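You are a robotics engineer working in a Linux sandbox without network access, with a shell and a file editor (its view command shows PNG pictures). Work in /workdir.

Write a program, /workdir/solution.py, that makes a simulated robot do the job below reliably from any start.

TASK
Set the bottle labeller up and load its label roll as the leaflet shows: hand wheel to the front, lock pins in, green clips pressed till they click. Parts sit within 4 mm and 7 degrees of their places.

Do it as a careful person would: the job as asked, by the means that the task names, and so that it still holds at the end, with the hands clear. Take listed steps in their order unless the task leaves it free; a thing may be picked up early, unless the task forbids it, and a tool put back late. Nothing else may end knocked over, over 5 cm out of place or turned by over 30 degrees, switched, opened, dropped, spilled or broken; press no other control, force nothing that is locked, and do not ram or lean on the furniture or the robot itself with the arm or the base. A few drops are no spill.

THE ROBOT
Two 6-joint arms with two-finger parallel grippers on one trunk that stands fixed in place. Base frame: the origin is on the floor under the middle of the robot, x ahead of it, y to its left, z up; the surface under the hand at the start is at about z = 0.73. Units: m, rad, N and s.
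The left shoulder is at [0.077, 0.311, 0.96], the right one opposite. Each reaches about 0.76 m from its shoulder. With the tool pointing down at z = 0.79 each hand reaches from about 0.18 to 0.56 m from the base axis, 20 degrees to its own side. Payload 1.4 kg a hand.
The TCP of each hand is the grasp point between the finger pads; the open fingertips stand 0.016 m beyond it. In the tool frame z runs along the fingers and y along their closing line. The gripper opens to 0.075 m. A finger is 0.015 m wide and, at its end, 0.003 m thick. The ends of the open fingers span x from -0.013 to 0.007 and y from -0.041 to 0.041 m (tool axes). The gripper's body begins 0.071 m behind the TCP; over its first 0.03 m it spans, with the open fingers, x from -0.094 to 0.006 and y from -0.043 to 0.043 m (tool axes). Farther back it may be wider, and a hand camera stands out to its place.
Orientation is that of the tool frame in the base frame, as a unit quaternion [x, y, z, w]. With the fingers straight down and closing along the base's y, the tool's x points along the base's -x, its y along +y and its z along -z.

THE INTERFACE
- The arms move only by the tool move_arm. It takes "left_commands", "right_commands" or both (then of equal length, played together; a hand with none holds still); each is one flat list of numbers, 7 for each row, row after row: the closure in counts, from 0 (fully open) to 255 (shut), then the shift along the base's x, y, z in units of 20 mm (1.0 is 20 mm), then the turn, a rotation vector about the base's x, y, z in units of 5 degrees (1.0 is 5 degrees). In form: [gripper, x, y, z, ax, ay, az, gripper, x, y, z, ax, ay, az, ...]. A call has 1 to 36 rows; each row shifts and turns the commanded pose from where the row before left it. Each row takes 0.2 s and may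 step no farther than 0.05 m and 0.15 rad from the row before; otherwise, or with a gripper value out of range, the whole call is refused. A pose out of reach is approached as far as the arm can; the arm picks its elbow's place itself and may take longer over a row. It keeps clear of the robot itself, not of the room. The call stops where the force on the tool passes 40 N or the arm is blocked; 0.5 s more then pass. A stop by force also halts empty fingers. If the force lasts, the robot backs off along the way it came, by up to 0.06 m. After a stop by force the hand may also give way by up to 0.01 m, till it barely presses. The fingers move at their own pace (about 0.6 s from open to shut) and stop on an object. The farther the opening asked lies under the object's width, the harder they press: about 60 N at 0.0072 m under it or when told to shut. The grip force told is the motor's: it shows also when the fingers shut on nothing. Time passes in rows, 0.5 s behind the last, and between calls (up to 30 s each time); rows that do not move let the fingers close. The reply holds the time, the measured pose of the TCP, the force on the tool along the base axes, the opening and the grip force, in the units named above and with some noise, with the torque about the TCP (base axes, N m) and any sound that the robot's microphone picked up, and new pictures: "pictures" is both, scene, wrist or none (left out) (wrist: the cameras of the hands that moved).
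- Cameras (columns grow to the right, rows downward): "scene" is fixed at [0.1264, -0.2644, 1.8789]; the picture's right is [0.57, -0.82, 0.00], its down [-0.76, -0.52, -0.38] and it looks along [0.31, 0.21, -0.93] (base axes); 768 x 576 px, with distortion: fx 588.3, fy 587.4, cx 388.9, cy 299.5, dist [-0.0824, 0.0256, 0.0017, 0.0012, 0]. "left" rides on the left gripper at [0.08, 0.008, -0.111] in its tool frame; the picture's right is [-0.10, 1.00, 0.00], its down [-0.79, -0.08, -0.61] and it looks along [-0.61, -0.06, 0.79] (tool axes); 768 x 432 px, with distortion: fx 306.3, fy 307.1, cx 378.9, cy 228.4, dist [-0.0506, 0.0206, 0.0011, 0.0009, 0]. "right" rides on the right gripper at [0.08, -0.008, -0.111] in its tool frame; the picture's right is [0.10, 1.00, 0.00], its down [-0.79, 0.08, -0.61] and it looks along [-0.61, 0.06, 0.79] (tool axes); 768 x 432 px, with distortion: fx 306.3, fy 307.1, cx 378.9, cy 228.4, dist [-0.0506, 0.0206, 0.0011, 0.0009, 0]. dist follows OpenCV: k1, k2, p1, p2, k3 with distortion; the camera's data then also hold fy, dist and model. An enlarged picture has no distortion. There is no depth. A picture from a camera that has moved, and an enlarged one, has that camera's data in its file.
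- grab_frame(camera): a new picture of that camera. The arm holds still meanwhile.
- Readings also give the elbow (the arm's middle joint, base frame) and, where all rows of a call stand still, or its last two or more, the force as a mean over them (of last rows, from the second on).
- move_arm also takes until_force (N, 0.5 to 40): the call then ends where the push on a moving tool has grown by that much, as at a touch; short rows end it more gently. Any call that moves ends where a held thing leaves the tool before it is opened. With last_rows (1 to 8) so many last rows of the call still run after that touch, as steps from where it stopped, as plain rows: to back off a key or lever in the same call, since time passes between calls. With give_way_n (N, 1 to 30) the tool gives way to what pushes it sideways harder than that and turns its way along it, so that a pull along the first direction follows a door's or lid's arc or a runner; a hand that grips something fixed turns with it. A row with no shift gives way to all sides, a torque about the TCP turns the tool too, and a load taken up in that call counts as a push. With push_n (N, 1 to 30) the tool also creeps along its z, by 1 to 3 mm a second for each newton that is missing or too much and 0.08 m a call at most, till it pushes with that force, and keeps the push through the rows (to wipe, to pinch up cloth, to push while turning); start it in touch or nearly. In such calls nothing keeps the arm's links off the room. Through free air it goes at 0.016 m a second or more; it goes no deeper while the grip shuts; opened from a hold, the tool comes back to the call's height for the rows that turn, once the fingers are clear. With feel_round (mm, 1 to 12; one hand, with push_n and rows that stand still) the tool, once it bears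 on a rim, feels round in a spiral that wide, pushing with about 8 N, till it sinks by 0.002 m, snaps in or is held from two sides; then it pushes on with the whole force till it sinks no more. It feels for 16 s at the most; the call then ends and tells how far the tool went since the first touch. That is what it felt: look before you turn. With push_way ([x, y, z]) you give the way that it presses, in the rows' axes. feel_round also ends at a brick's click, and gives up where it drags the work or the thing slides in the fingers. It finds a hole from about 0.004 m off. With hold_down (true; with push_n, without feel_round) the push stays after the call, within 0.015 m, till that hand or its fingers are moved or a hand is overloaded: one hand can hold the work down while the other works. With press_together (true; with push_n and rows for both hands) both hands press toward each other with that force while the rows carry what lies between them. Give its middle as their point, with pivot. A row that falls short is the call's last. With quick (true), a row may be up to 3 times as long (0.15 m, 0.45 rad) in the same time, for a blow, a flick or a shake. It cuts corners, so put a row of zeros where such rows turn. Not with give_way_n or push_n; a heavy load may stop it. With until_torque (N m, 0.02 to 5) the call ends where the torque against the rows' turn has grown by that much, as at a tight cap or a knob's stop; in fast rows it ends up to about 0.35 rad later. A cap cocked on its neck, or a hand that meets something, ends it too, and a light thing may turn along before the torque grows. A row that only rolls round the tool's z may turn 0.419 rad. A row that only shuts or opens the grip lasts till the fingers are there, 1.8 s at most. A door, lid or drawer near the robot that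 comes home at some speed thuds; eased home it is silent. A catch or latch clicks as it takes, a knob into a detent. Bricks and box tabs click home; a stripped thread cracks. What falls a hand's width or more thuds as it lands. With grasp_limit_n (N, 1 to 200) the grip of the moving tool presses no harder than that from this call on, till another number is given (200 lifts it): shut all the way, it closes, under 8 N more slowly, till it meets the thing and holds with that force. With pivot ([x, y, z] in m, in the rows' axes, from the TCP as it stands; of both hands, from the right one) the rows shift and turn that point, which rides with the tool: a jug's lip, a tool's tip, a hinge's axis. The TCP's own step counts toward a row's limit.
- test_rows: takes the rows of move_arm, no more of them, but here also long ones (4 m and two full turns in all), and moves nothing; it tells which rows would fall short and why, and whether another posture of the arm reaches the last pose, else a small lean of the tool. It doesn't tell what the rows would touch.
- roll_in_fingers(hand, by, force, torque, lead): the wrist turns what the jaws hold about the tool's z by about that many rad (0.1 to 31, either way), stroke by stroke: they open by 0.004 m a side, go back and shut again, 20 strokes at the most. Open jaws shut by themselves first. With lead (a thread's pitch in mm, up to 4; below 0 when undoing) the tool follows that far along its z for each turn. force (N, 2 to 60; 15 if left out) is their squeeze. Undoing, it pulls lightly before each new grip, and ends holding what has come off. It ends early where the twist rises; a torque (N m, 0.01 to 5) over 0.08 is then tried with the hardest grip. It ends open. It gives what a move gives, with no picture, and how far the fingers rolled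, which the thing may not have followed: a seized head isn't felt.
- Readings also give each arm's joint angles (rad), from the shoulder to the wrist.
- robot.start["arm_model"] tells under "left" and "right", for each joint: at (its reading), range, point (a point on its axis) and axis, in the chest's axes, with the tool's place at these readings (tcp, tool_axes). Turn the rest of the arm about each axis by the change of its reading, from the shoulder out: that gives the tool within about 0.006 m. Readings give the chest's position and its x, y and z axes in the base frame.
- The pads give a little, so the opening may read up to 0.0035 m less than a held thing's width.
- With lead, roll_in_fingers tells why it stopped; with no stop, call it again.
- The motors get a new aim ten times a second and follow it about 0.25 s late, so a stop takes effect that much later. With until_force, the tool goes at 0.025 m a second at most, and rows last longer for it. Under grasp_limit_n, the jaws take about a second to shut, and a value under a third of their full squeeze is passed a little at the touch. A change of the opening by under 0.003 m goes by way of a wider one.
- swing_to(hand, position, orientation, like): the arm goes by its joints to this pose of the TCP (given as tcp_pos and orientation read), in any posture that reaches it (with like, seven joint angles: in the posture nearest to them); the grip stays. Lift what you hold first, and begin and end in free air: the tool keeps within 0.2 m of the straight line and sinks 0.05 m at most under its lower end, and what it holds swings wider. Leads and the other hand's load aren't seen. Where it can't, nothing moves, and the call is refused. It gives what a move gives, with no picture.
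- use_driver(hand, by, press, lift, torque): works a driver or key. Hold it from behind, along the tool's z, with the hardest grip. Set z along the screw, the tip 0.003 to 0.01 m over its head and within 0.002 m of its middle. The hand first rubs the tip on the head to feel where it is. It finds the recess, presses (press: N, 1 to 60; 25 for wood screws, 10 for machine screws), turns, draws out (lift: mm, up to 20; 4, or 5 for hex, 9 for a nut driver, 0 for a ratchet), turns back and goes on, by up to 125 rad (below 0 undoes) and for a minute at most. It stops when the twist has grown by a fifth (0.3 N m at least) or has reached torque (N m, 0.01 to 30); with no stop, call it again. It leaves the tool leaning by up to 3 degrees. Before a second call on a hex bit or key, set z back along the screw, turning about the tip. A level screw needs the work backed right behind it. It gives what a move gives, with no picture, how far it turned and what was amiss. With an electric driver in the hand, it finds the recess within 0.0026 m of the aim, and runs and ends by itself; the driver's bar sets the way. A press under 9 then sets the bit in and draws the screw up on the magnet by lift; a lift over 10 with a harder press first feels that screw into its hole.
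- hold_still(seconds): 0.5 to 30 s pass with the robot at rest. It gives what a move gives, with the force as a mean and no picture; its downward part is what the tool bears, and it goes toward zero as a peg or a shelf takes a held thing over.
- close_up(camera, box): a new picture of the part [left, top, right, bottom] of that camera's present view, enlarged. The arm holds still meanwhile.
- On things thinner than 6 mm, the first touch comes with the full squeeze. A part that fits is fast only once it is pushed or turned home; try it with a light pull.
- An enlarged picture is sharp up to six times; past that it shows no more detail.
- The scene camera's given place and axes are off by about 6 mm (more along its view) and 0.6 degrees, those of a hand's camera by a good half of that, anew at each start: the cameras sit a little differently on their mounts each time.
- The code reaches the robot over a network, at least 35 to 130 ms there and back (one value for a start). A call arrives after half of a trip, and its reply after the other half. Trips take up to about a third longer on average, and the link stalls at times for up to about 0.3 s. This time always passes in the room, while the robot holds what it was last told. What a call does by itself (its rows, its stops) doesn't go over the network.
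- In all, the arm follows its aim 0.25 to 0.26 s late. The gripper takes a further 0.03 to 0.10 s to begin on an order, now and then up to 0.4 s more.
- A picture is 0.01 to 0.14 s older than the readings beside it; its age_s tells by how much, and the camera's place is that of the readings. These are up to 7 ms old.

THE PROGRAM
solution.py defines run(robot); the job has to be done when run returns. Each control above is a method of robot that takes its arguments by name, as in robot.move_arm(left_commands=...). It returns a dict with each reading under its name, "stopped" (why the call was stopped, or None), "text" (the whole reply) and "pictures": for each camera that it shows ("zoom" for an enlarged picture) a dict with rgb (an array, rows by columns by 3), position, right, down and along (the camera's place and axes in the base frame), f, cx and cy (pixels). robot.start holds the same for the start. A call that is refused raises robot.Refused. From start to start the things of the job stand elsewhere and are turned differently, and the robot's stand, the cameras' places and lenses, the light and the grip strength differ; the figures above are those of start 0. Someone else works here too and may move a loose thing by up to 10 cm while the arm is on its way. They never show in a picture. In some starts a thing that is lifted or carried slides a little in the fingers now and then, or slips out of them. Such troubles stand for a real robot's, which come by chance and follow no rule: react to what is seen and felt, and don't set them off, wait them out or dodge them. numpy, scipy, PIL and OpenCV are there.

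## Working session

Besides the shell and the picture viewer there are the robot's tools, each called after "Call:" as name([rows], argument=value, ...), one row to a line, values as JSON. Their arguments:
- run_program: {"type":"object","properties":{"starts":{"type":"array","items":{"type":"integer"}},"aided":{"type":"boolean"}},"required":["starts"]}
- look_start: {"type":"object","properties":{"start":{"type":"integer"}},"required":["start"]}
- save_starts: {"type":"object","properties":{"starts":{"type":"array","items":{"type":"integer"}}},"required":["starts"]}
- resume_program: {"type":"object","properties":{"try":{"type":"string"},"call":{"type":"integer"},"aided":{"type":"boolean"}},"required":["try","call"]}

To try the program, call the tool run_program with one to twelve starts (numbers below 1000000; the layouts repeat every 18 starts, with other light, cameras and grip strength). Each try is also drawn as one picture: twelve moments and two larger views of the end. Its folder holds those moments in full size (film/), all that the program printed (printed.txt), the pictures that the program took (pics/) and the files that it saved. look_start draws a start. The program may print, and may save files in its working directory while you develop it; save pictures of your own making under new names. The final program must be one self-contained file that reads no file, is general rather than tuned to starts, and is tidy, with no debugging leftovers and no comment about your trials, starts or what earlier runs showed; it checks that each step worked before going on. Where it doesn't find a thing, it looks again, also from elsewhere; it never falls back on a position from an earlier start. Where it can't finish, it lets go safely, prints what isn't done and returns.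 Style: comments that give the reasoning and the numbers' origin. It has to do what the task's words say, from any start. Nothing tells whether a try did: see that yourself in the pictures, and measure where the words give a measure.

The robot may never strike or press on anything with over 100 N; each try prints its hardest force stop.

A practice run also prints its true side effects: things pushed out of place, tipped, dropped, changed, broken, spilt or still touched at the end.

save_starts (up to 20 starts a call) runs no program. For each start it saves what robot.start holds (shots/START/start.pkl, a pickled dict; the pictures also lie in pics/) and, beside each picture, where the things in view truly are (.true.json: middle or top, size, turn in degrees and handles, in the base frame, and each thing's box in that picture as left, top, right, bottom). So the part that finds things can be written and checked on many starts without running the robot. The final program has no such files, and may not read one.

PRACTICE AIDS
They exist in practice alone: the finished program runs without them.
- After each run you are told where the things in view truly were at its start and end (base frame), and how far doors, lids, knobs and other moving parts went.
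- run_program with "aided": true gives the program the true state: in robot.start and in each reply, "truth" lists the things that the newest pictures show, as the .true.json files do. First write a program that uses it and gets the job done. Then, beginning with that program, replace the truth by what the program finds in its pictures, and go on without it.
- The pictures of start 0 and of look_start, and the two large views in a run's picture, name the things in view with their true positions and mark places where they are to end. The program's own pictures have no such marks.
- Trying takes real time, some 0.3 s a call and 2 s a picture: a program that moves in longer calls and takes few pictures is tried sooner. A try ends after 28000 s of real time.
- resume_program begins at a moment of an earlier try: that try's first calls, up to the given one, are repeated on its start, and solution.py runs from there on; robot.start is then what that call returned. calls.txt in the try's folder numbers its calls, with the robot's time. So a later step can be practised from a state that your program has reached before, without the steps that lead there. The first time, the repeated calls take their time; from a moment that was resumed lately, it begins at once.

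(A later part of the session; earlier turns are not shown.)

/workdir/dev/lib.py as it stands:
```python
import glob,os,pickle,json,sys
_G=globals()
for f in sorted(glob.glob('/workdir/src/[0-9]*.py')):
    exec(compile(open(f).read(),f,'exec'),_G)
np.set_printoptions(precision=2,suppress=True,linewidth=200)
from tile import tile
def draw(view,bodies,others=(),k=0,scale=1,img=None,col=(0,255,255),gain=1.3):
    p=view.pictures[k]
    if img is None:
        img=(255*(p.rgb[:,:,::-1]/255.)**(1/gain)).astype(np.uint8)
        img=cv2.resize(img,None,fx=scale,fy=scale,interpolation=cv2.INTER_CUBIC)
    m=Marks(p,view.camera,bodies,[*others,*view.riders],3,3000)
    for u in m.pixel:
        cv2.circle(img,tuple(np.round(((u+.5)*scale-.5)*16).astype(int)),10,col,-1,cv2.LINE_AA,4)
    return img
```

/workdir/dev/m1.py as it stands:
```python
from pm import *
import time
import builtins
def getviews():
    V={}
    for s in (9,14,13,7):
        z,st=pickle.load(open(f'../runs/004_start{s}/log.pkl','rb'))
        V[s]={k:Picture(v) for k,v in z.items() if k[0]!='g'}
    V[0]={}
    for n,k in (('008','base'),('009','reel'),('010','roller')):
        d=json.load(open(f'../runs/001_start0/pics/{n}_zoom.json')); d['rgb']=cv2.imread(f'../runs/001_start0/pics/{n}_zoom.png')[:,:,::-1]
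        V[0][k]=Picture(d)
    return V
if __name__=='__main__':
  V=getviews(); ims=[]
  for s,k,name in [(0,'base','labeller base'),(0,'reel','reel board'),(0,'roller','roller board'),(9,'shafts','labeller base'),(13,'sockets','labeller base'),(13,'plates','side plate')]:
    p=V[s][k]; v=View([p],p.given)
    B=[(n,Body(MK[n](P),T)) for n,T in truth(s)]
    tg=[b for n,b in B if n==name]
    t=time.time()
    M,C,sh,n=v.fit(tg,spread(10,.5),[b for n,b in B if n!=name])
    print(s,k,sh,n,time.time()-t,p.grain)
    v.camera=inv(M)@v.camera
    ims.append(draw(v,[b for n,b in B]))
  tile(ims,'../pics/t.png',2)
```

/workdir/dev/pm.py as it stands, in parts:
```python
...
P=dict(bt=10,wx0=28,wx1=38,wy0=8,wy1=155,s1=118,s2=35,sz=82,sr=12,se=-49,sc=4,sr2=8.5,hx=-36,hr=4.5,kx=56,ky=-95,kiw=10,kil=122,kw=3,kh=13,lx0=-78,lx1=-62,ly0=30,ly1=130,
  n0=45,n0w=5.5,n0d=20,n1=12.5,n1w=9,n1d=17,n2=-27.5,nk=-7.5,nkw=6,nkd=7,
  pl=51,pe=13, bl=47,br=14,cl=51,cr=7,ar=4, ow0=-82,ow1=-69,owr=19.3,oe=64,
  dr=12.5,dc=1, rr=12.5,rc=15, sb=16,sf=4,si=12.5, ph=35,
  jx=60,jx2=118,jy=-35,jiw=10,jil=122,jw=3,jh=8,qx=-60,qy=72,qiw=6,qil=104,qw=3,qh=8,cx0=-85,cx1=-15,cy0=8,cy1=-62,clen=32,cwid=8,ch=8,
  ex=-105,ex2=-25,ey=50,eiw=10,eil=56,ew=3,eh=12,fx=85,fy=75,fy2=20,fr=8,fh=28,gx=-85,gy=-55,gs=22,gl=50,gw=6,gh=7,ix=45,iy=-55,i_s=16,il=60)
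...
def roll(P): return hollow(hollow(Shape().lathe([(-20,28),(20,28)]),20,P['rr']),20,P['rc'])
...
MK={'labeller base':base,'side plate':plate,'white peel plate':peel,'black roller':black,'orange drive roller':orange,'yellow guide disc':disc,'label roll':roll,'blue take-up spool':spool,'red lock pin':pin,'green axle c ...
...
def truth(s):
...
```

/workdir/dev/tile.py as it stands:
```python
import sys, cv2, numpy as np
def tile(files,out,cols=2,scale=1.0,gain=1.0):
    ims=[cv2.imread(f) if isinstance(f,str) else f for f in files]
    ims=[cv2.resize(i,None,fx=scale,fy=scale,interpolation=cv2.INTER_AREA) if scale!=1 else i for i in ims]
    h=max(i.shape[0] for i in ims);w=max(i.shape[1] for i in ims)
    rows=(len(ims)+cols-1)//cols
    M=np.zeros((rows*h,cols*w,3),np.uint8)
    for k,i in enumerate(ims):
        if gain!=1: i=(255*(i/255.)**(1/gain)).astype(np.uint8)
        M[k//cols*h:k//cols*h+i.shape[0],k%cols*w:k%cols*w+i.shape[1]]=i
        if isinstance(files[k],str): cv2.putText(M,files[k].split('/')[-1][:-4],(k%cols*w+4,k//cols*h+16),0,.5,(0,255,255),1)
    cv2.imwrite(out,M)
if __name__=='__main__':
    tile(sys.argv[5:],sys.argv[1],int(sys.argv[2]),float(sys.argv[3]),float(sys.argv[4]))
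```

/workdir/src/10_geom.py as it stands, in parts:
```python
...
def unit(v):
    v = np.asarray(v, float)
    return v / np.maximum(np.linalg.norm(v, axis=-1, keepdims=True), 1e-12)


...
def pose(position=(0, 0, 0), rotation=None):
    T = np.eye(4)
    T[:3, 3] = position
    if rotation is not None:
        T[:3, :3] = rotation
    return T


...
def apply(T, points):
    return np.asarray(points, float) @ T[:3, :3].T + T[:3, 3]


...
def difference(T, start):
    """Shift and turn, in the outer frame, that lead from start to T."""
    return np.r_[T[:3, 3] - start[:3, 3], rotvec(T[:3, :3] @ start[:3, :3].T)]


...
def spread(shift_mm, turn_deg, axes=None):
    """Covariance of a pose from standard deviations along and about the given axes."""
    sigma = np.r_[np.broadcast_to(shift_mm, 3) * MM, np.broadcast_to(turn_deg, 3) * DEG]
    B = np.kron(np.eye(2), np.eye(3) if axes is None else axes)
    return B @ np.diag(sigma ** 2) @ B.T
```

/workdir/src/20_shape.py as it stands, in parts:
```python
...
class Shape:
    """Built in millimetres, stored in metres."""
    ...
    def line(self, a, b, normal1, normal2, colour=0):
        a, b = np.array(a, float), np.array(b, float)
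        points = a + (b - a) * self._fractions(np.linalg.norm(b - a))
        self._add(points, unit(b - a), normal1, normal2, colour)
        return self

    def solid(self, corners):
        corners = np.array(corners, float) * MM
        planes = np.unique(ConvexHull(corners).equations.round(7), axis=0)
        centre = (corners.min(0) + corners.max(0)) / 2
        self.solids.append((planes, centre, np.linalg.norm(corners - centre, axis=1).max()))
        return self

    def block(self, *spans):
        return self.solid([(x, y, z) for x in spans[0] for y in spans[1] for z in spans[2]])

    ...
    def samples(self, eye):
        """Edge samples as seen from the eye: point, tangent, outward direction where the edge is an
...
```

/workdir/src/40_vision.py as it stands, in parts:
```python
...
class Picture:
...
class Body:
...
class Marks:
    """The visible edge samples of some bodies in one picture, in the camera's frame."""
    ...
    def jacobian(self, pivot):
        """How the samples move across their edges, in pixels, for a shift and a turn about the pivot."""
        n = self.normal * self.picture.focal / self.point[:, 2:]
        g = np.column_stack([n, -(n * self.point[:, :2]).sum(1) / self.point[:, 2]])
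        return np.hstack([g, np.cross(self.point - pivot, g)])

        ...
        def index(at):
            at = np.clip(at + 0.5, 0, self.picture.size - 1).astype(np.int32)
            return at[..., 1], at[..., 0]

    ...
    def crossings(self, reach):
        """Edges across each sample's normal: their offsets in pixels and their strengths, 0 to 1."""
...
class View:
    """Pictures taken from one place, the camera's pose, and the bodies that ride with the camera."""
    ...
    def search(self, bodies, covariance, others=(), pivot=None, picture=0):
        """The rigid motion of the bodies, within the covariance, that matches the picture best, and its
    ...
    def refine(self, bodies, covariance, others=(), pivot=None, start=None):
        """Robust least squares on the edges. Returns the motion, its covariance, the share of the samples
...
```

Call:
run_program(starts=[9], aided=true)

```text
start 9: the program ran to its end; ended at 57 s after 64 calls; force stops 0; side effects: none; picture: runs/007_start9/film.png
truly, at the start (base frame, m): yellow guide disc middle [0.385, 0.407, 0.772], turned -98.0 degrees; yellow guide disc middle [0.465, 0.395, 0.772], turned -98.0 degrees; label roll middle [0.437, 0.276, 0.766], turned 74.0 degrees; blue take-up spool middle [0.65, 0.424, 0.754], turned 95.0 degrees; red lock pin middle [0.577, 0.404, 0.77], turned -98.0 degrees; red lock pin middle [0.569, 0.349, 0.77], turned -98.0 degrees; side plate middle [0.549, -0.33, 0.765], turned -89.0 degrees; side plate middle [0.607, -0.329, 0.765], turned -89.0 degrees; orange drive roller middle [0.488, -0.449, 0.75], turned 165.0 degrees; black roller middle [0.375, -0.113, 0.744], turned 92.0 degrees; white peel plate middle [0.427, -0.225, 0.756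], turned -89.0 degrees; green axle clip middle [0.548, -0.227, 0.745], turned -89.0 degrees; green axle clip middle [0.591, -0.197, 0.745], turned -77.0 degrees; labeller base middle [0.52, 0.025, 0.782], turned -90.0 degrees; reel board middle [0.482, 0.342, 0.748], turned -98.0 degrees; roller board middle [0.489, -0.296, 0.74], turned -89.0 degrees
truly, at the end (base frame, m): yellow guide disc middle [0.385, 0.407, 0.772], turned -98.0 degrees; yellow guide disc middle [0.465, 0.395, 0.772], turned -98.0 degrees; label roll middle [0.437, 0.276, 0.766], turned 74.0 degrees; blue take-up spool middle [0.65, 0.424, 0.754], turned 95.0 degrees; red lock pin middle [0.577, 0.404, 0.77], turned -98.0 degrees; red lock pin middle [0.569, 0.349, 0.77], turned -98.0 degrees; side plate middle [0.549, -0.33, 0.765], turned -89.0 degrees; side plate middle [0.607, -0.329, 0.765], turned -89.0 degrees; orange drive roller middle [0.488, -0.449, 0.75], turned 165.0 degrees; black roller middle [0.375, -0.113, 0.744], turned 92.0 degrees; white peel plate middle [0.427, -0.225, 0.756], turned -89.0 degrees; green axle clip middle [0.548, -0.227, 0.745], turned -89.0 degrees; green axle clip middle [0.591, -0.197, 0.745], turned -77.0 degrees; roller board middle [0.489, -0.296, 0.74], turned -89.0 degrees; reel board middle [0.482, 0.342, 0.748], turned -98.0 degrees; labeller leaflet middle [0.773, -0.345, 0.863], turned -91.0 degrees
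{'position': array([0.3478, 0.2263, 1.0073]), 'right': array([-0.8915,  0.4526,  0.0164]), 'down': array([0.3713, 0.7097, 0.5987]), 'along': array([ 0.2594,  0.5398, -0.8008]), 'f': 905.7, 'cx': 368.9, 'cy': 327.1, 'age_s': 0.035, 'rgb': (435, 768, 3)}
[(0.0752, 0.1), (0.0752, 0.2), (0.0369, 0.1), (0.0, 43.9), (0.0162, 0.0), (0.075, 0.0)]
```

```bash
cd /workdir; P=runs/007_start9; python3 dev/tile.py pics/t.png 2 1 1.6 $P/g0_0.png $P/g-90_0.png $P/g-90_255.png $P/w0_0.png $P/w-90_128.png $P/wz.png
```

```text
(no output)
```

View /workdir/pics/t.png

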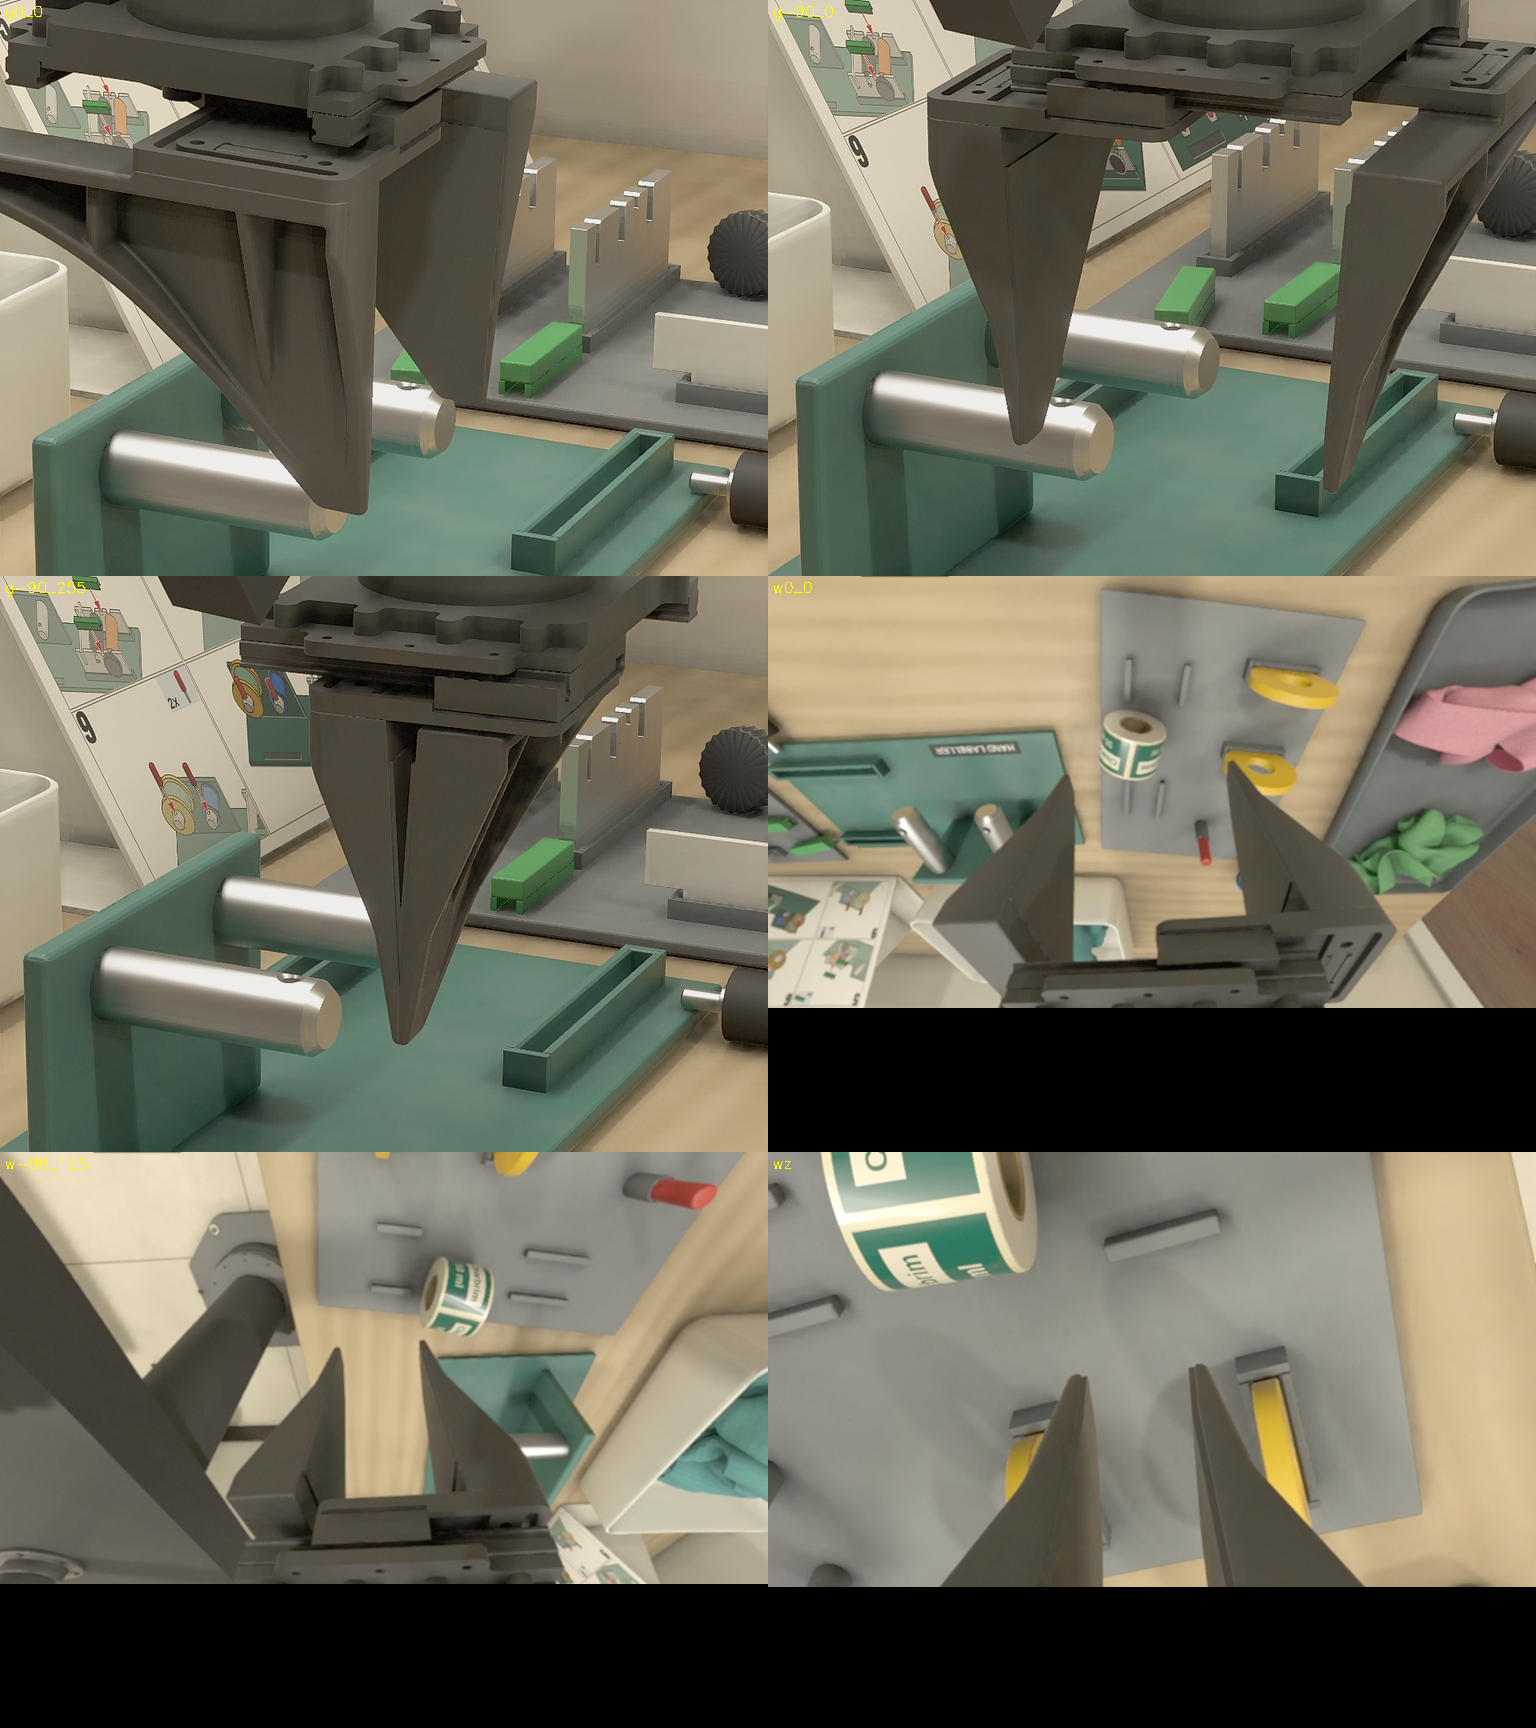

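```bash
cd /workdir/dev; cat >> pm.py <<'EOF'
for k,v in dict(fx0=6,fb0=-8,fo0=2.5,fz1=-3,fx1=6.3,fb1=-22,fo1=6.5,fi1=0,fz2=-57,fx2=6.5,fb2=-62,fi2=3,fo2=23,fob2=16).items(): P.setdefault(k,v)
def fingers(P,gap):
    g=type('P',(),P); s=Shape()
    secs=[(16,g.fx0,g.fb0,0,g.fo0,g.fo0),(g.fz1,g.fx1,g.fb1,g.fi1,g.fo1,g.fo1),(g.fz2,g.fx2,g.fb2,g.fi2,g.fo2,g.fob2)]
    for sg in (-1,1):
        Q=[np.array([(xf,sg*(gap/2+yi),z),(xf,sg*(gap/2+yo),z),(xb,sg*(gap/2+yb),z),(xb,sg*(gap/2+yi),z)]) for z,xf,xb,yi,yo,yb in secs]
        for k,(a,b) in enumerate(zip(Q,Q[1:])):
            mid=(a+b).mean(0)/2
            n=unit(np.cross(np.roll(b,-1,0)-b,b-a)); n*=np.sign(((a+b)/2-mid)*n).sum(1)[:,None]*0+np.sign((((a+b)/2-mid)*n).sum(1))[:,None]
            for i in range(4):
                s.line(a[i],b[i],n[i],n[i-1])
                if k==0: s.line(a[i],a[(i+1)%4],n[i],EZ)
            s.solid(np.vstack([a,b]))
    s.block((-94,7),(-gap/2-24,gap/2+24),(-101,g.fz2))
    return s
EOF
cat > ba.py <<'EOF'
from pm import *
from scipy.spatial import cKDTree
def bundle(groups,free,iters=5,sig=3.0,width=1.6):
    P0=dict(P)
    for it in range(iters):
        H=np.eye(len(free))/sig**2; b=np.array([(P0[k]-P[k])/sig**2 for k in free]); shares=[]; cache={}
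        for G in groups:
            v=G['view']; key=G.get('key',0)
            if key not in cache: cache[key]=(G['mk'](P),[G['mk']({**P,k:P[k]+1e-3}) for k in free])
            S,Sd=cache[key]; body=Body(S,G['T0'])
            if 'M' not in G: G['M']=v.fit([body],G['cov'],G['others'])[0]
            G['M'],_,sh,n=v.refine([body],G['cov'],G['others'],start=G['M']); shares.append(sh); G['sh']=sh
            if sh<0.45: continue
            body=body.at(G['M']@G['T0']); G['body']=body
            To=inv(v.camera)@body.T; eye=inv(To)[:3,3]; X=S.samples(eye)[0]; D=[]
            for s in Sd:
                Y=s.samples(eye)[0]; D.append((Y-X)/1e-3@To[:3,:3].T if len(Y)==len(X) else X*0)
            D=np.array(D); tree=cKDTree(apply(To,X))
            B=np.kron(np.eye(2),v.camera[:3,:3]); W=np.linalg.inv(B.T@G['cov']@B)
            d0=B.T@difference(body.T,G['T0'])
            A=np.zeros((6+len(free),)*2); r=np.zeros(6+len(free)); A[:6,:6]=W; r[:6]=-W@d0
            for p in v.pictures:
                m=Marks(p,v.camera,[body],[*G['others'],*v.riders],3,900)
                if not len(m.point): continue
                J=m.jacobian(To[:3,3]); idx=tree.query(m.point)[1]
                J=np.hstack([J,np.einsum('knj,nj->nk',D[:,idx],J[:,:3])])
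                off,st=m.crossings(9); slack=np.hypot(.9,.25e-3*p.focal[0]/m.point[:,2])
                wd=width*(2 if it<iters//2 else 1)
                me=st*np.exp(-.5*(off/(wd*slack[:,None]))**2); c=me.argmax(1); i=np.arange(len(c)); w=me[i,c]/(2*slack)**2
                A+=J.T@(J*w[:,None]); r+=J.T@(w*off[i,c])
            K=A[6:,:6]@np.linalg.inv(A[:6,:6]); H+=A[6:,6:]-K@A[:6,6:]; b+=r[6:]-K@r[:6]
        d=np.linalg.solve(H,b)
        for k,x in zip(free,d): P[k]=float(P[k]+x)
    sd=np.sqrt(np.diag(np.linalg.inv(H)))
    print('shares',np.array(shares)); print(' '.join(f'{k}={P[k]:.2f}({s:.2f})' for k,s in zip(free,sd)))
def save(): json.dump(P,open('/workdir/dev/P.json','w'))
def tool(r,h): return pose(r[h+'_tcp_pos'],Rotation.from_quat(r[h+'_orientation']).as_matrix())
EOF
cat > m2.py <<'EOF'
from ba import *
G=[]
LOG,st=pickle.load(open('../runs/007_start9/log.pkl','rb'))
last=None; n=0
for l in LOG[:16]:
    if l[0]=='go': last=l[3]; continue
    p=Picture(list(l[4]['pictures'].values())[0]); gap=round(last['left_finger_gap']*1e3,0)
    if l[2]=='scene': G.append(dict(view=View([p],p.given),T0=tool(last,'left'),cov=spread(10,3),mk=lambda P,g=gap:fingers(P,g),key=gap,others=[]))
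    elif l[3] is None: G.append(dict(view=View([p],p.given),T0=tool(last,'left'),cov=spread(4,.35),mk=lambda P,g=gap:fingers(P,g),key=gap,others=[]))
    else: G[-1]['view'].pictures.append(p)
for s in range(18):
    d=pickle.load(open(f'../shots/{s}/start.pkl','rb'))
    for h in ('left','right'):
        p=Picture(d['pictures'][h]); G.append(dict(view=View([p],p.given),T0=tool(d,h),cov=spread(4,.35),mk=lambda P:fingers(P,75),key=75.,others=[]))
bundle(G,'fb0 fo0 fz1 fx1 fb1 fo1 fi1 fz2 fx2 fb2 fi2 fo2 fob2'.split(),8)
E=np.array([difference(inv(g['T0'])@g['M']@g['T0'],np.eye(4)) for g in G])*np.r_[[1e3]*3,[57.3]*3]
print(E[:10]); print(E[10::2].mean(0),E[10::2].std(0),E[11::2].mean(0),E[11::2].std(0))
save()
ims=[draw(g['view'],[Body(g['mk'](P),g['M']@g['T0'])],k=-1,gain=1.6) for g in [G[i] for i in (0,2,9,13)]]
tile(ims,'../pics/t.png',2)
EOF
time python3 m2.py
```

```text
shares [0.72 0.7  0.81 0.87 0.87 0.92 0.78 0.64 0.79 0.93 0.96 0.85 0.73 0.86 0.8  0.85 0.93 0.93 0.87 0.82 0.74 0.91 0.91 0.81 0.88 0.79 0.94 0.81 0.78 0.77 0.86 0.79 0.86 0.86 0.83 0.88 0.8  0.84 0.92
 0.76 0.82 0.91 0.92 0.78 0.89 0.87]
fb0=-5.63(0.22) fo0=2.58(0.09) fz1=-10.18(0.37) fx1=6.26(0.13) fb1=-27.90(0.34) fo1=7.12(0.12) fi1=0.56(0.06) fz2=-53.31(2.15) fx2=6.72(0.20) fb2=-64.09(1.87) fi2=3.11(0.16) fo2=24.43(0.87) fob2=13.58(0.75)
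[[  0.06 -12.55  -4.04  -1.76  -0.38  -1.49]
 [  1.04   0.35  -3.06  -0.11  -0.01   0.08]
 [ -1.47  -6.08  -3.62  -3.29  -3.5   -1.95]
 [  0.36   0.39  -3.02  -0.11  -0.22   0.08]
 [ -0.98  -6.3   -3.88  -4.31  -5.95  -1.62]
 [  0.99   0.54  -4.38  -0.12  -0.12   0.11]
 [ -7.81  -3.69  -3.59  -2.78  -1.99  -4.05]
 [ -3.63  -0.09   0.48   0.05  -0.22   0.21]
 [  5.61  -1.83  -4.86   3.92   2.65  -2.29]
 [  1.47   0.53  -3.6   -0.05  -0.04   0.1 ]]
[-0.03  0.39 -0.32  0.06  0.01  0.02] [3.9  1.87 2.83 0.16 0.09 0.1 ] [-1.03  0.15  0.03  0.01  0.01 -0.01] [3.05 2.72 3.89 0.11 0.09 0.12]
real	0m33.659s
user	0m27.440s
sys	0m6.443s
```

View /workdir/pics/t.png

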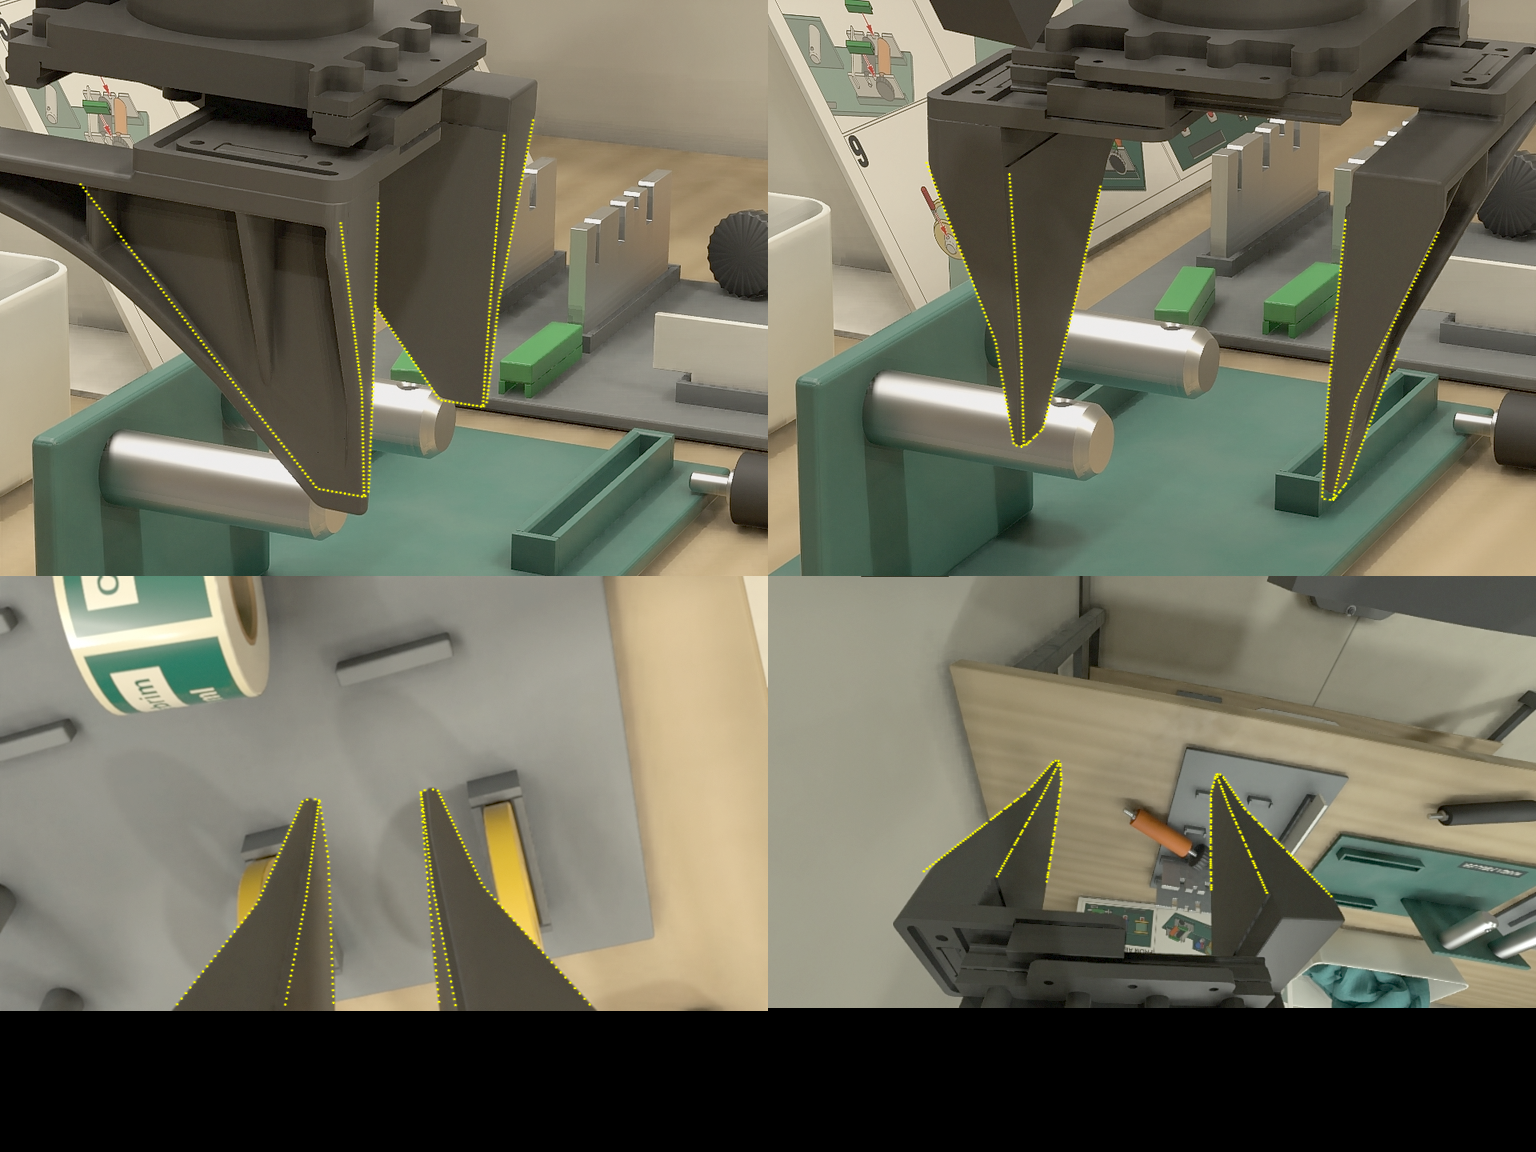

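```bash
cd /workdir/dev; cat > m3.py <<'EOF'
from ba import *
from m1 import getviews
import time
def wrist_views(path,start):
    L=pickle.load(open(path,'rb')); LOG=L[0] if isinstance(L,tuple) else L
    out=[]; 
    for l in LOG:
        if l[0]=='go': last=l[3]; continue
        if l[2]=='scene': continue
        p=Picture(list(l[4]['pictures'].values())[0])
        if l[3] is None: out.append(dict(s=start,h=l[2],pics=[p],r=last))
        else: out[-1]['pics'].append(p)
    return out
if __name__=='__main__':
  W=wrist_views('../runs/007_start9/log.pkl',9)+wrist_views('../runs/003_start0/log.pkl',0)
  mount={}; res=[]
  for w in W:
    p=w['pics'][0]; T=tool(w['r'],w['h']); F=fingers(P,w['r'][w['h']+'_finger_gap']*1e3)
    key=(w['s'],w['h'])
    if key not in mount:
        M=View(w['pics'],p.given).fit([Body(F,T)],spread(4,.35))[0]; mount[key]=inv(p.given)@M@T
    v=View(w['pics'],p.given,[Body(F,p.given@mount[key],.002)])
    B=[Body(MK[n](P),T_) for n,T_ in truth(w['s'])]
    t=time.time()
    M,sc=v.search(B,spread(8,3.5),pivot=T[:3,3])
    M,C,sh,n=v.refine(B,spread(8,3.5),pivot=T[:3,3],start=M)
    cam=inv(M)@p.given; true=cam@mount[key]
    d=difference(true,T)
    print(w['s'],w['h'][0],'sc %.2f sh %.2f'%(sc,sh),n,'err',(d[:3]*1e3).round(1),(d[3:]*57.3).round(1),'q',np.array(w['r'][w['h']+'_joint angles'])[[0,1,3,4,5,6]],'%.1fs'%(time.time()-t))
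    res.append(dict(w,pics=None,cam=cam,mount=mount[key],true=true,read=T,sh=sh,given=p.given))
  pickle.dump(res,open('wv.pkl','wb'))
EOF
python3 m3.py
```

```text
9 l sc 0.64 sh 0.74 758 err [-1.  -0.9  3.1] [-1.4 -2.5  2.1] q [0.   0.37 1.67 1.09 1.57 0.01] 0.3s
9 l sc 0.59 sh 0.69 428 err [-3.  -1.2  2.4] [-1.1 -2.3  2.6] q [ 0.13  0.27  1.86  1.04  1.57 -1.42] 0.4s
9 l sc 0.57 sh 0.65 429 err [-2.9 -1.3  2.2] [-1.2 -2.3  2.7] q [ 0.13  0.27  1.86  1.04  1.57 -1.42] 0.5s
9 l sc 0.55 sh 0.62 586 err [-2.8 -1.1  2.1] [-1.2 -2.3  2.6] q [ 0.13  0.27  1.86  1.04  1.57 -1.42] 0.5s
9 l sc 0.63 sh 0.67 1436 err [1.6 1.4 3.7] [-1.3 -2.5  2. ] q [-0.12  0.33  1.78  1.05  1.57  1.08] 0.7s
9 l sc 0.58 sh 0.69 1641 err [-0.5  0.8  2. ] [-1.  -2.7  1.1] q [-0.2   0.47  1.54  1.11  1.57 -0.17] 0.7s
9 l sc 0.57 sh 0.53 1775 err [-1.9  0.7 11.2] [-0.  -2.3  3. ] q [-0.18  0.68  1.38  0.69  1.51 -0.17] 0.8s
9 l sc 0.58 sh 0.67 1618 err [-1.4  0.7  5.1] [-1.2 -2.9  1.1] q [-0.35  0.1   2.24  0.43  1.44 -0.31] 0.7s
9 l sc 0.60 sh 0.55 1765 err [-3.7  0.5  4.3] [-2.4 -1.4  1.5] q [0.42 0.36 1.79 0.55 1.72 0.37] 0.7s
9 l sc 0.62 sh 0.65 1782 err [-2.2 -1.5  6.3] [-2.6 -3.1  1. ] q [0.46 0.36 2.1  0.08 1.84 0.38] 0.7s
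9 l sc 0.58 sh 0.51 1889 err [-7.6 -1.4  3.3] [-1.7 -0.2  1.5] q [0.36 0.71 1.14 1.05 1.66 0.36] 0.8s
9 l sc 0.64 sh 0.66 1694 err [-1.5  0.4  2.8] [-2.4 -0.9  1. ] q [0.57 0.73 1.13 0.93 1.78 0.04] 0.8s
9 l sc 0.63 sh 0.72 1609 err [-1.  -0.   2.3] [-1.2 -2.4  1.9] q [-0.14  0.3   1.71  1.12  1.59 -0.13] 0.7s
9 r sc 0.65 sh 0.74 1294 err [-1.3 -1.2  3.8] [-1.4 -0.   5.2] q [-0.08  0.45  1.59  1.13  1.57 -0.1 ] 0.5s
9 r sc 0.68 sh 0.62 1327 err [-1.1 -1.4  2.7] [-3.5 -0.9  4.1] q [-0.07  0.67  1.46  0.62  1.56 -0.08] 0.6s
9 r sc 0.67 sh 0.80 1364 err [-0.8 -1.2  1.2] [-4.2 -0.7  3.5] q [-0.07  0.67  1.51  0.35  1.55 -0.07] 0.7s
9 r sc 0.58 sh 0.66 1268 err [ 0.2 -2.3  1. ] [-2.4  0.   4.8] q [0.19 0.61 1.59 0.78 1.59 0.17] 0.6s
9 r sc 0.59 sh 0.70 1666 err [ 0.  -4.3  0.9] [-3.6 -1.5  4.6] q [0.55 0.58 1.54 0.67 1.77 0.48] 0.7s
9 r sc 0.63 sh 0.68 1649 err [-2.2 -2.2 -0.7] [-4.2 -2.   4.7] q [0.49 0.8  1.28 0.61 1.79 0.45] 0.7s
9 r sc 0.67 sh 0.69 1304 err [-4.8  3.5 -0.4] [-2.6  0.   5.2] q [-0.06  0.48  1.78  0.7   1.58  1.14] 0.6s
9 r sc 0.67 sh 0.77 1125 err [3.4 0.2 1.1] [-2.1 -0.3  6. ] q [ 0.14  0.52  1.73  0.76  1.58 -0.86] 0.6s
0 r sc 0.67 sh 0.73 762 err [-1.1 -2.1  2.9] [ 0.3 -0.6  0.1] q [0.12 0.52 1.46 1.16 1.56 0.1 ] 0.5s
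0 r sc 0.69 sh 0.78 773 err [-3.9  1.1  3.7] [ 0.6 -0.1  0.1] q [0.08 0.6  1.5  0.87 1.57 0.09] 0.6s
0 r sc 0.63 sh 0.68 551 err [ 0.9 -1.5  1.8] [ 0.5 -1.   0.1] q [0.27 0.46 1.82 0.86 1.57 0.26] 0.5s
0 r sc 0.65 sh 0.74 779 err [ 2.7 -0.7  1.1] [ 0.5 -1.1  0. ] q [0.6  0.94 0.81 1.32 1.56 0.58] 0.7s
0 r sc 0.65 sh 0.69 705 err [-5.7 -5.6  0. ] [-0.4  0.9  0.1] q [0.64 0.83 1.3  0.82 1.75 0.6 ] 0.6s
0 r sc 0.59 sh 0.69 888 err [3.1 1.6 1.1] [ 0.6 -1.   0.1] q [0.84 1.18 0.31 1.33 1.8  0.79] 0.6s
0 r sc 0.72 sh 0.84 433 err [-1.8 -1.3  1. ] [-0.3 -0.3  1. ] q [0.48 0.86 1.23 1.1  1.6  2.  ] 0.4s
0 r sc 0.82 sh 0.91 638 err [-0.4 -3.4 -0.3] [-0.4 -0.2 -0.6] q [ 0.57  1.    0.98  1.21  1.58 -0.97] 0.5s
0 r sc 0.61 sh 0.72 694 err [-1.1  1.8  1.7] [-0.3 -0.7  1.2] q [-0.05  0.61  1.62  0.96  1.59  1.48] 0.6s
0 r sc 0.69 sh 0.78 674 err [-1.6 -1.8  2.6] [ 0.  -0.3  0. ] q [0.08 0.4  2.01 0.79 1.59 1.63] 0.5s
0 r sc 0.61 sh 0.69 554 err [-1.8 -2.4  2.2] [ 0.3 -0.6 -0.9] q [ 0.28  0.45  1.94  0.79  1.58 -1.24] 0.5s
0 l sc 0.56 sh 0.76 724 err [-2.6 -0.3  4.2] [0.8 0.8 8. ] q [-0.29  0.35  1.73  1.09  1.57 -0.3 ] 0.4s
0 l sc 0.54 sh 0.73 911 err [-2.4 -1.   3.3] [-0.4  0.7  8.8] q [-0.29  0.79  1.19  1.    1.54 -0.28] 0.7s
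0 l sc 0.58 sh 0.74 774 err [-3.1 -3.6  1.3] [-2.   1.3  8.3] q [-0.43  0.1   2.27  0.51  1.45 -0.39] 0.6s
0 l sc 0.56 sh 0.72 862 err [0.8 2.1 2.2] [-0.5 -0.2  8. ] q [0.31 0.44 1.66 0.83 1.61 0.28] 0.7s
0 l sc 0.52 sh 0.70 789 err [-7.4  3.9 -0.1] [-1.9  1.4  7.6] q [0.38 0.33 2.09 0.33 1.74 0.33] 0.6s
0 l sc 0.69 sh 0.79 381 err [-4.9  4.3  2.9] [ 0.2 -1.1  9.1] q [ 0.3   0.6   1.42  1.08  1.57 -0.9 ] 0.4s
```

```bash
cd /workdir/dev
cat > m4.py <<'EOF'
from ba import *
from m1 import getviews
from m3 import wrist_views
W=wrist_views('../runs/007_start9/log.pkl',9)+wrist_views('../runs/003_start0/log.pkl',0)
res=pickle.load(open('wv.pkl','rb'))
views=[]
for w,r in zip(W,res):
    F=fingers(P,w['r'][w['h']+'_finger_gap']*1e3)
    views.append((w['s'],View(w['pics'],r['cam'],[Body(F,r['true'],.002)]),'w'))
for s,d in getviews().items():
    ps=list(d.values()); v=View(ps,ps[0].given); B=[Body(MK[n](P),T) for n,T in truth(s)]
    k=list(d).index('sockets' if s else 'base')
    M,_=v.search(B,spread(10,.4),picture=k); M,C,sh,n=v.refine(B,spread(10,.6),start=M); v.camera=inv(M)@v.camera
    views.append((s,v,'s'))
FREE={'labeller base':'bt wx0 wx1 wy0 wy1 s1 s2 sz sr se sc sr2 hx hr kx ky kiw kil kw kh lx0 lx1 ly0 ly1','side plate':'n0 n0w n0d n1 n1w n1d n2 nk nkw nkd','white peel plate':'pl pe','black roller':'bl br cl cr ar','orange drive roller':'ow0 ow1 owr oe',
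 'yellow guide disc':'dr','label roll':'rr rc','blue take-up spool':'sb sf si','red lock pin':'ph','roller board':'jx jx2 jy jiw jil jw jh qx qy qiw qil qw qh cx0 cx1 cy0 cy1 clen cwid ch','reel board':'ex ex2 ey eiw eil ew eh fx fy fy2 fr fh gx gy gs gl gw gh ix iy i_s il'}
P.update(cx0=-90,cx1=-20,cy0=7,cy1=-62,gy=-55,ix=45)
ims=[]
for name in sys.argv[1:] or FREE:
    G=[]
    for s,v,kind in views:
        B=[(n,Body(MK[n](P),T)) for n,T in truth(s)]
        for n,b in B:
            if n!=name: continue
            ot=[c for _,c in B if c is not b]
            ps=[p for p in v.pictures if len(Marks(p,v.camera,[b],ot+v.riders,3,900).point)>70]
            if not ps: continue
            tilt=4 if 'roller' in n[-6:] or 'spool' in n else .7
            G.append(dict(view=View(ps,v.camera,v.riders),T0=b.T,cov=spread(1.5,(.7,tilt,1),b.T[:3,:3]),mk=MK[n],others=ot))
    print(name,len(G)); bundle(G,FREE[name].split(),4); save()
EOF
time python3 m4.py 2>&1 | grep -v '^ 0\.\|^shares'
```

```text
labeller base 40
bt=9.27(0.04) wx0=28.70(0.04) wx1=37.07(0.06) wy0=9.12(0.07) wy1=154.99(0.07) s1=118.85(0.06) s2=35.34(0.06) sz=84.85(0.05) sr=11.99(0.02) se=-49.19(0.05) sc=4.08(0.07) sr2=9.03(0.05) hx=-36.13(0.11) hr=3.72(0.06) kx=56.29(0.02) ky=-95.39(0.04) kiw=8.89(0.03) kil=121.19(0.08) kw=3.80(0.02) kh=13.85(0.03) lx0=-77.90(0.05) lx1=-62.05(0.04) ly0=30.25(0.12) ly1=130.44(0.12)
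side plate 41
n0=45.21(0.06) n0w=5.13(0.07) n0d=19.61(0.13) n1=12.16(0.06) n1w=8.99(0.06) n1d=17.79(0.07) n2=-27.85(0.06) nk=-7.88(0.07) nkw=6.63(0.09) nkd=6.82(0.09)
white peel plate 20
pl=51.10(0.11) pe=12.49(0.08)
black roller 12
bl=46.85(0.04) br=13.83(0.02) cl=50.00(0.06) cr=6.76(0.13) ar=3.76(0.05)
orange drive roller 17
ow0=-79.20(0.11) ow1=-66.16(0.11) owr=19.76(0.04) oe=64.60(0.18)
yellow guide disc 23
dr=13.65(0.05)
label roll 18
rr=13.92(0.06) rc=14.80(0.05)
blue take-up spool 14
sb=15.93(0.04) sf=3.75(0.06) si=12.75(0.06)
red lock pin 8
ph=36.25(0.78)
roller board 29
jx=59.77(0.14) jx2=117.96(0.15) jy=-35.31(0.09) jiw=10.77(0.28) jil=123.63(0.19) jw=2.99(0.07) jh=7.98(0.07) qx=-59.61(0.11) qy=71.97(0.05) qiw=4.74(0.15) qil=104.80(0.24) qw=3.48(0.08) qh=7.95(0.10) cx0=-89.63(0.07) cx1=-21.37(0.08) cy0=7.35(0.11) cy1=-61.95(0.13) clen=31.56(0.14) cwid=7.38(0.08) ch=8.42(0.11)
reel board 26
ex=-105.56(0.06) ex2=-25.45(0.07) ey=50.81(0.06) eiw=10.10(0.12) eil=54.70(0.14) ew=3.41(0.04) eh=12.03(0.07) fx=84.65(0.07) fy=74.77(0.07) fy2=19.74(0.07) fr=7.64(0.03) fh=29.39(0.11) gx=-82.63(0.16) gy=-54.34(0.06) gs=23.11(0.04) gl=48.57(0.31) gw=4.66(0.04) gh=4.99(0.06) ix=48.27(0.14) iy=-54.93(0.04) i_s=17.15(0.03) il=59.92(0.28)
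real	3m33.875s
user	3m27.581s
sys	0m12.260s
```

```bash
cd /workdir/dev; python3 - <<'EOF'
from lib import *
def c(f,x,y,w=192,h=144,g=1.5):
    im=cv2.imread(f)[y:y+h,x:x+w]; im=(255*(im/255.)**(1/g)).astype(np.uint8); return cv2.resize(im,(512,384),interpolation=cv2.INTER_CUBIC)
A='../runs/004_start13/';B='../runs/004_start9/';C='../runs/004_start14/'
tile([c(A+'sockets.png',230,350,128,96),c(A+'sockets.png',15,240,128,96),c(A+'plates.png',310,310),c(B+'sockets.png',620,190,128,96),c(B+'shafts.png',420,160,128,96),c(B+'plates.png',440,125),c(B+'sockets.png',450,80,128,96),c(B+'peel.png',560,240,128,96),c(B+'peel.png',220,370,128,96)],'../pics/t.png',3)
EOF
```

```text
(no output)
```

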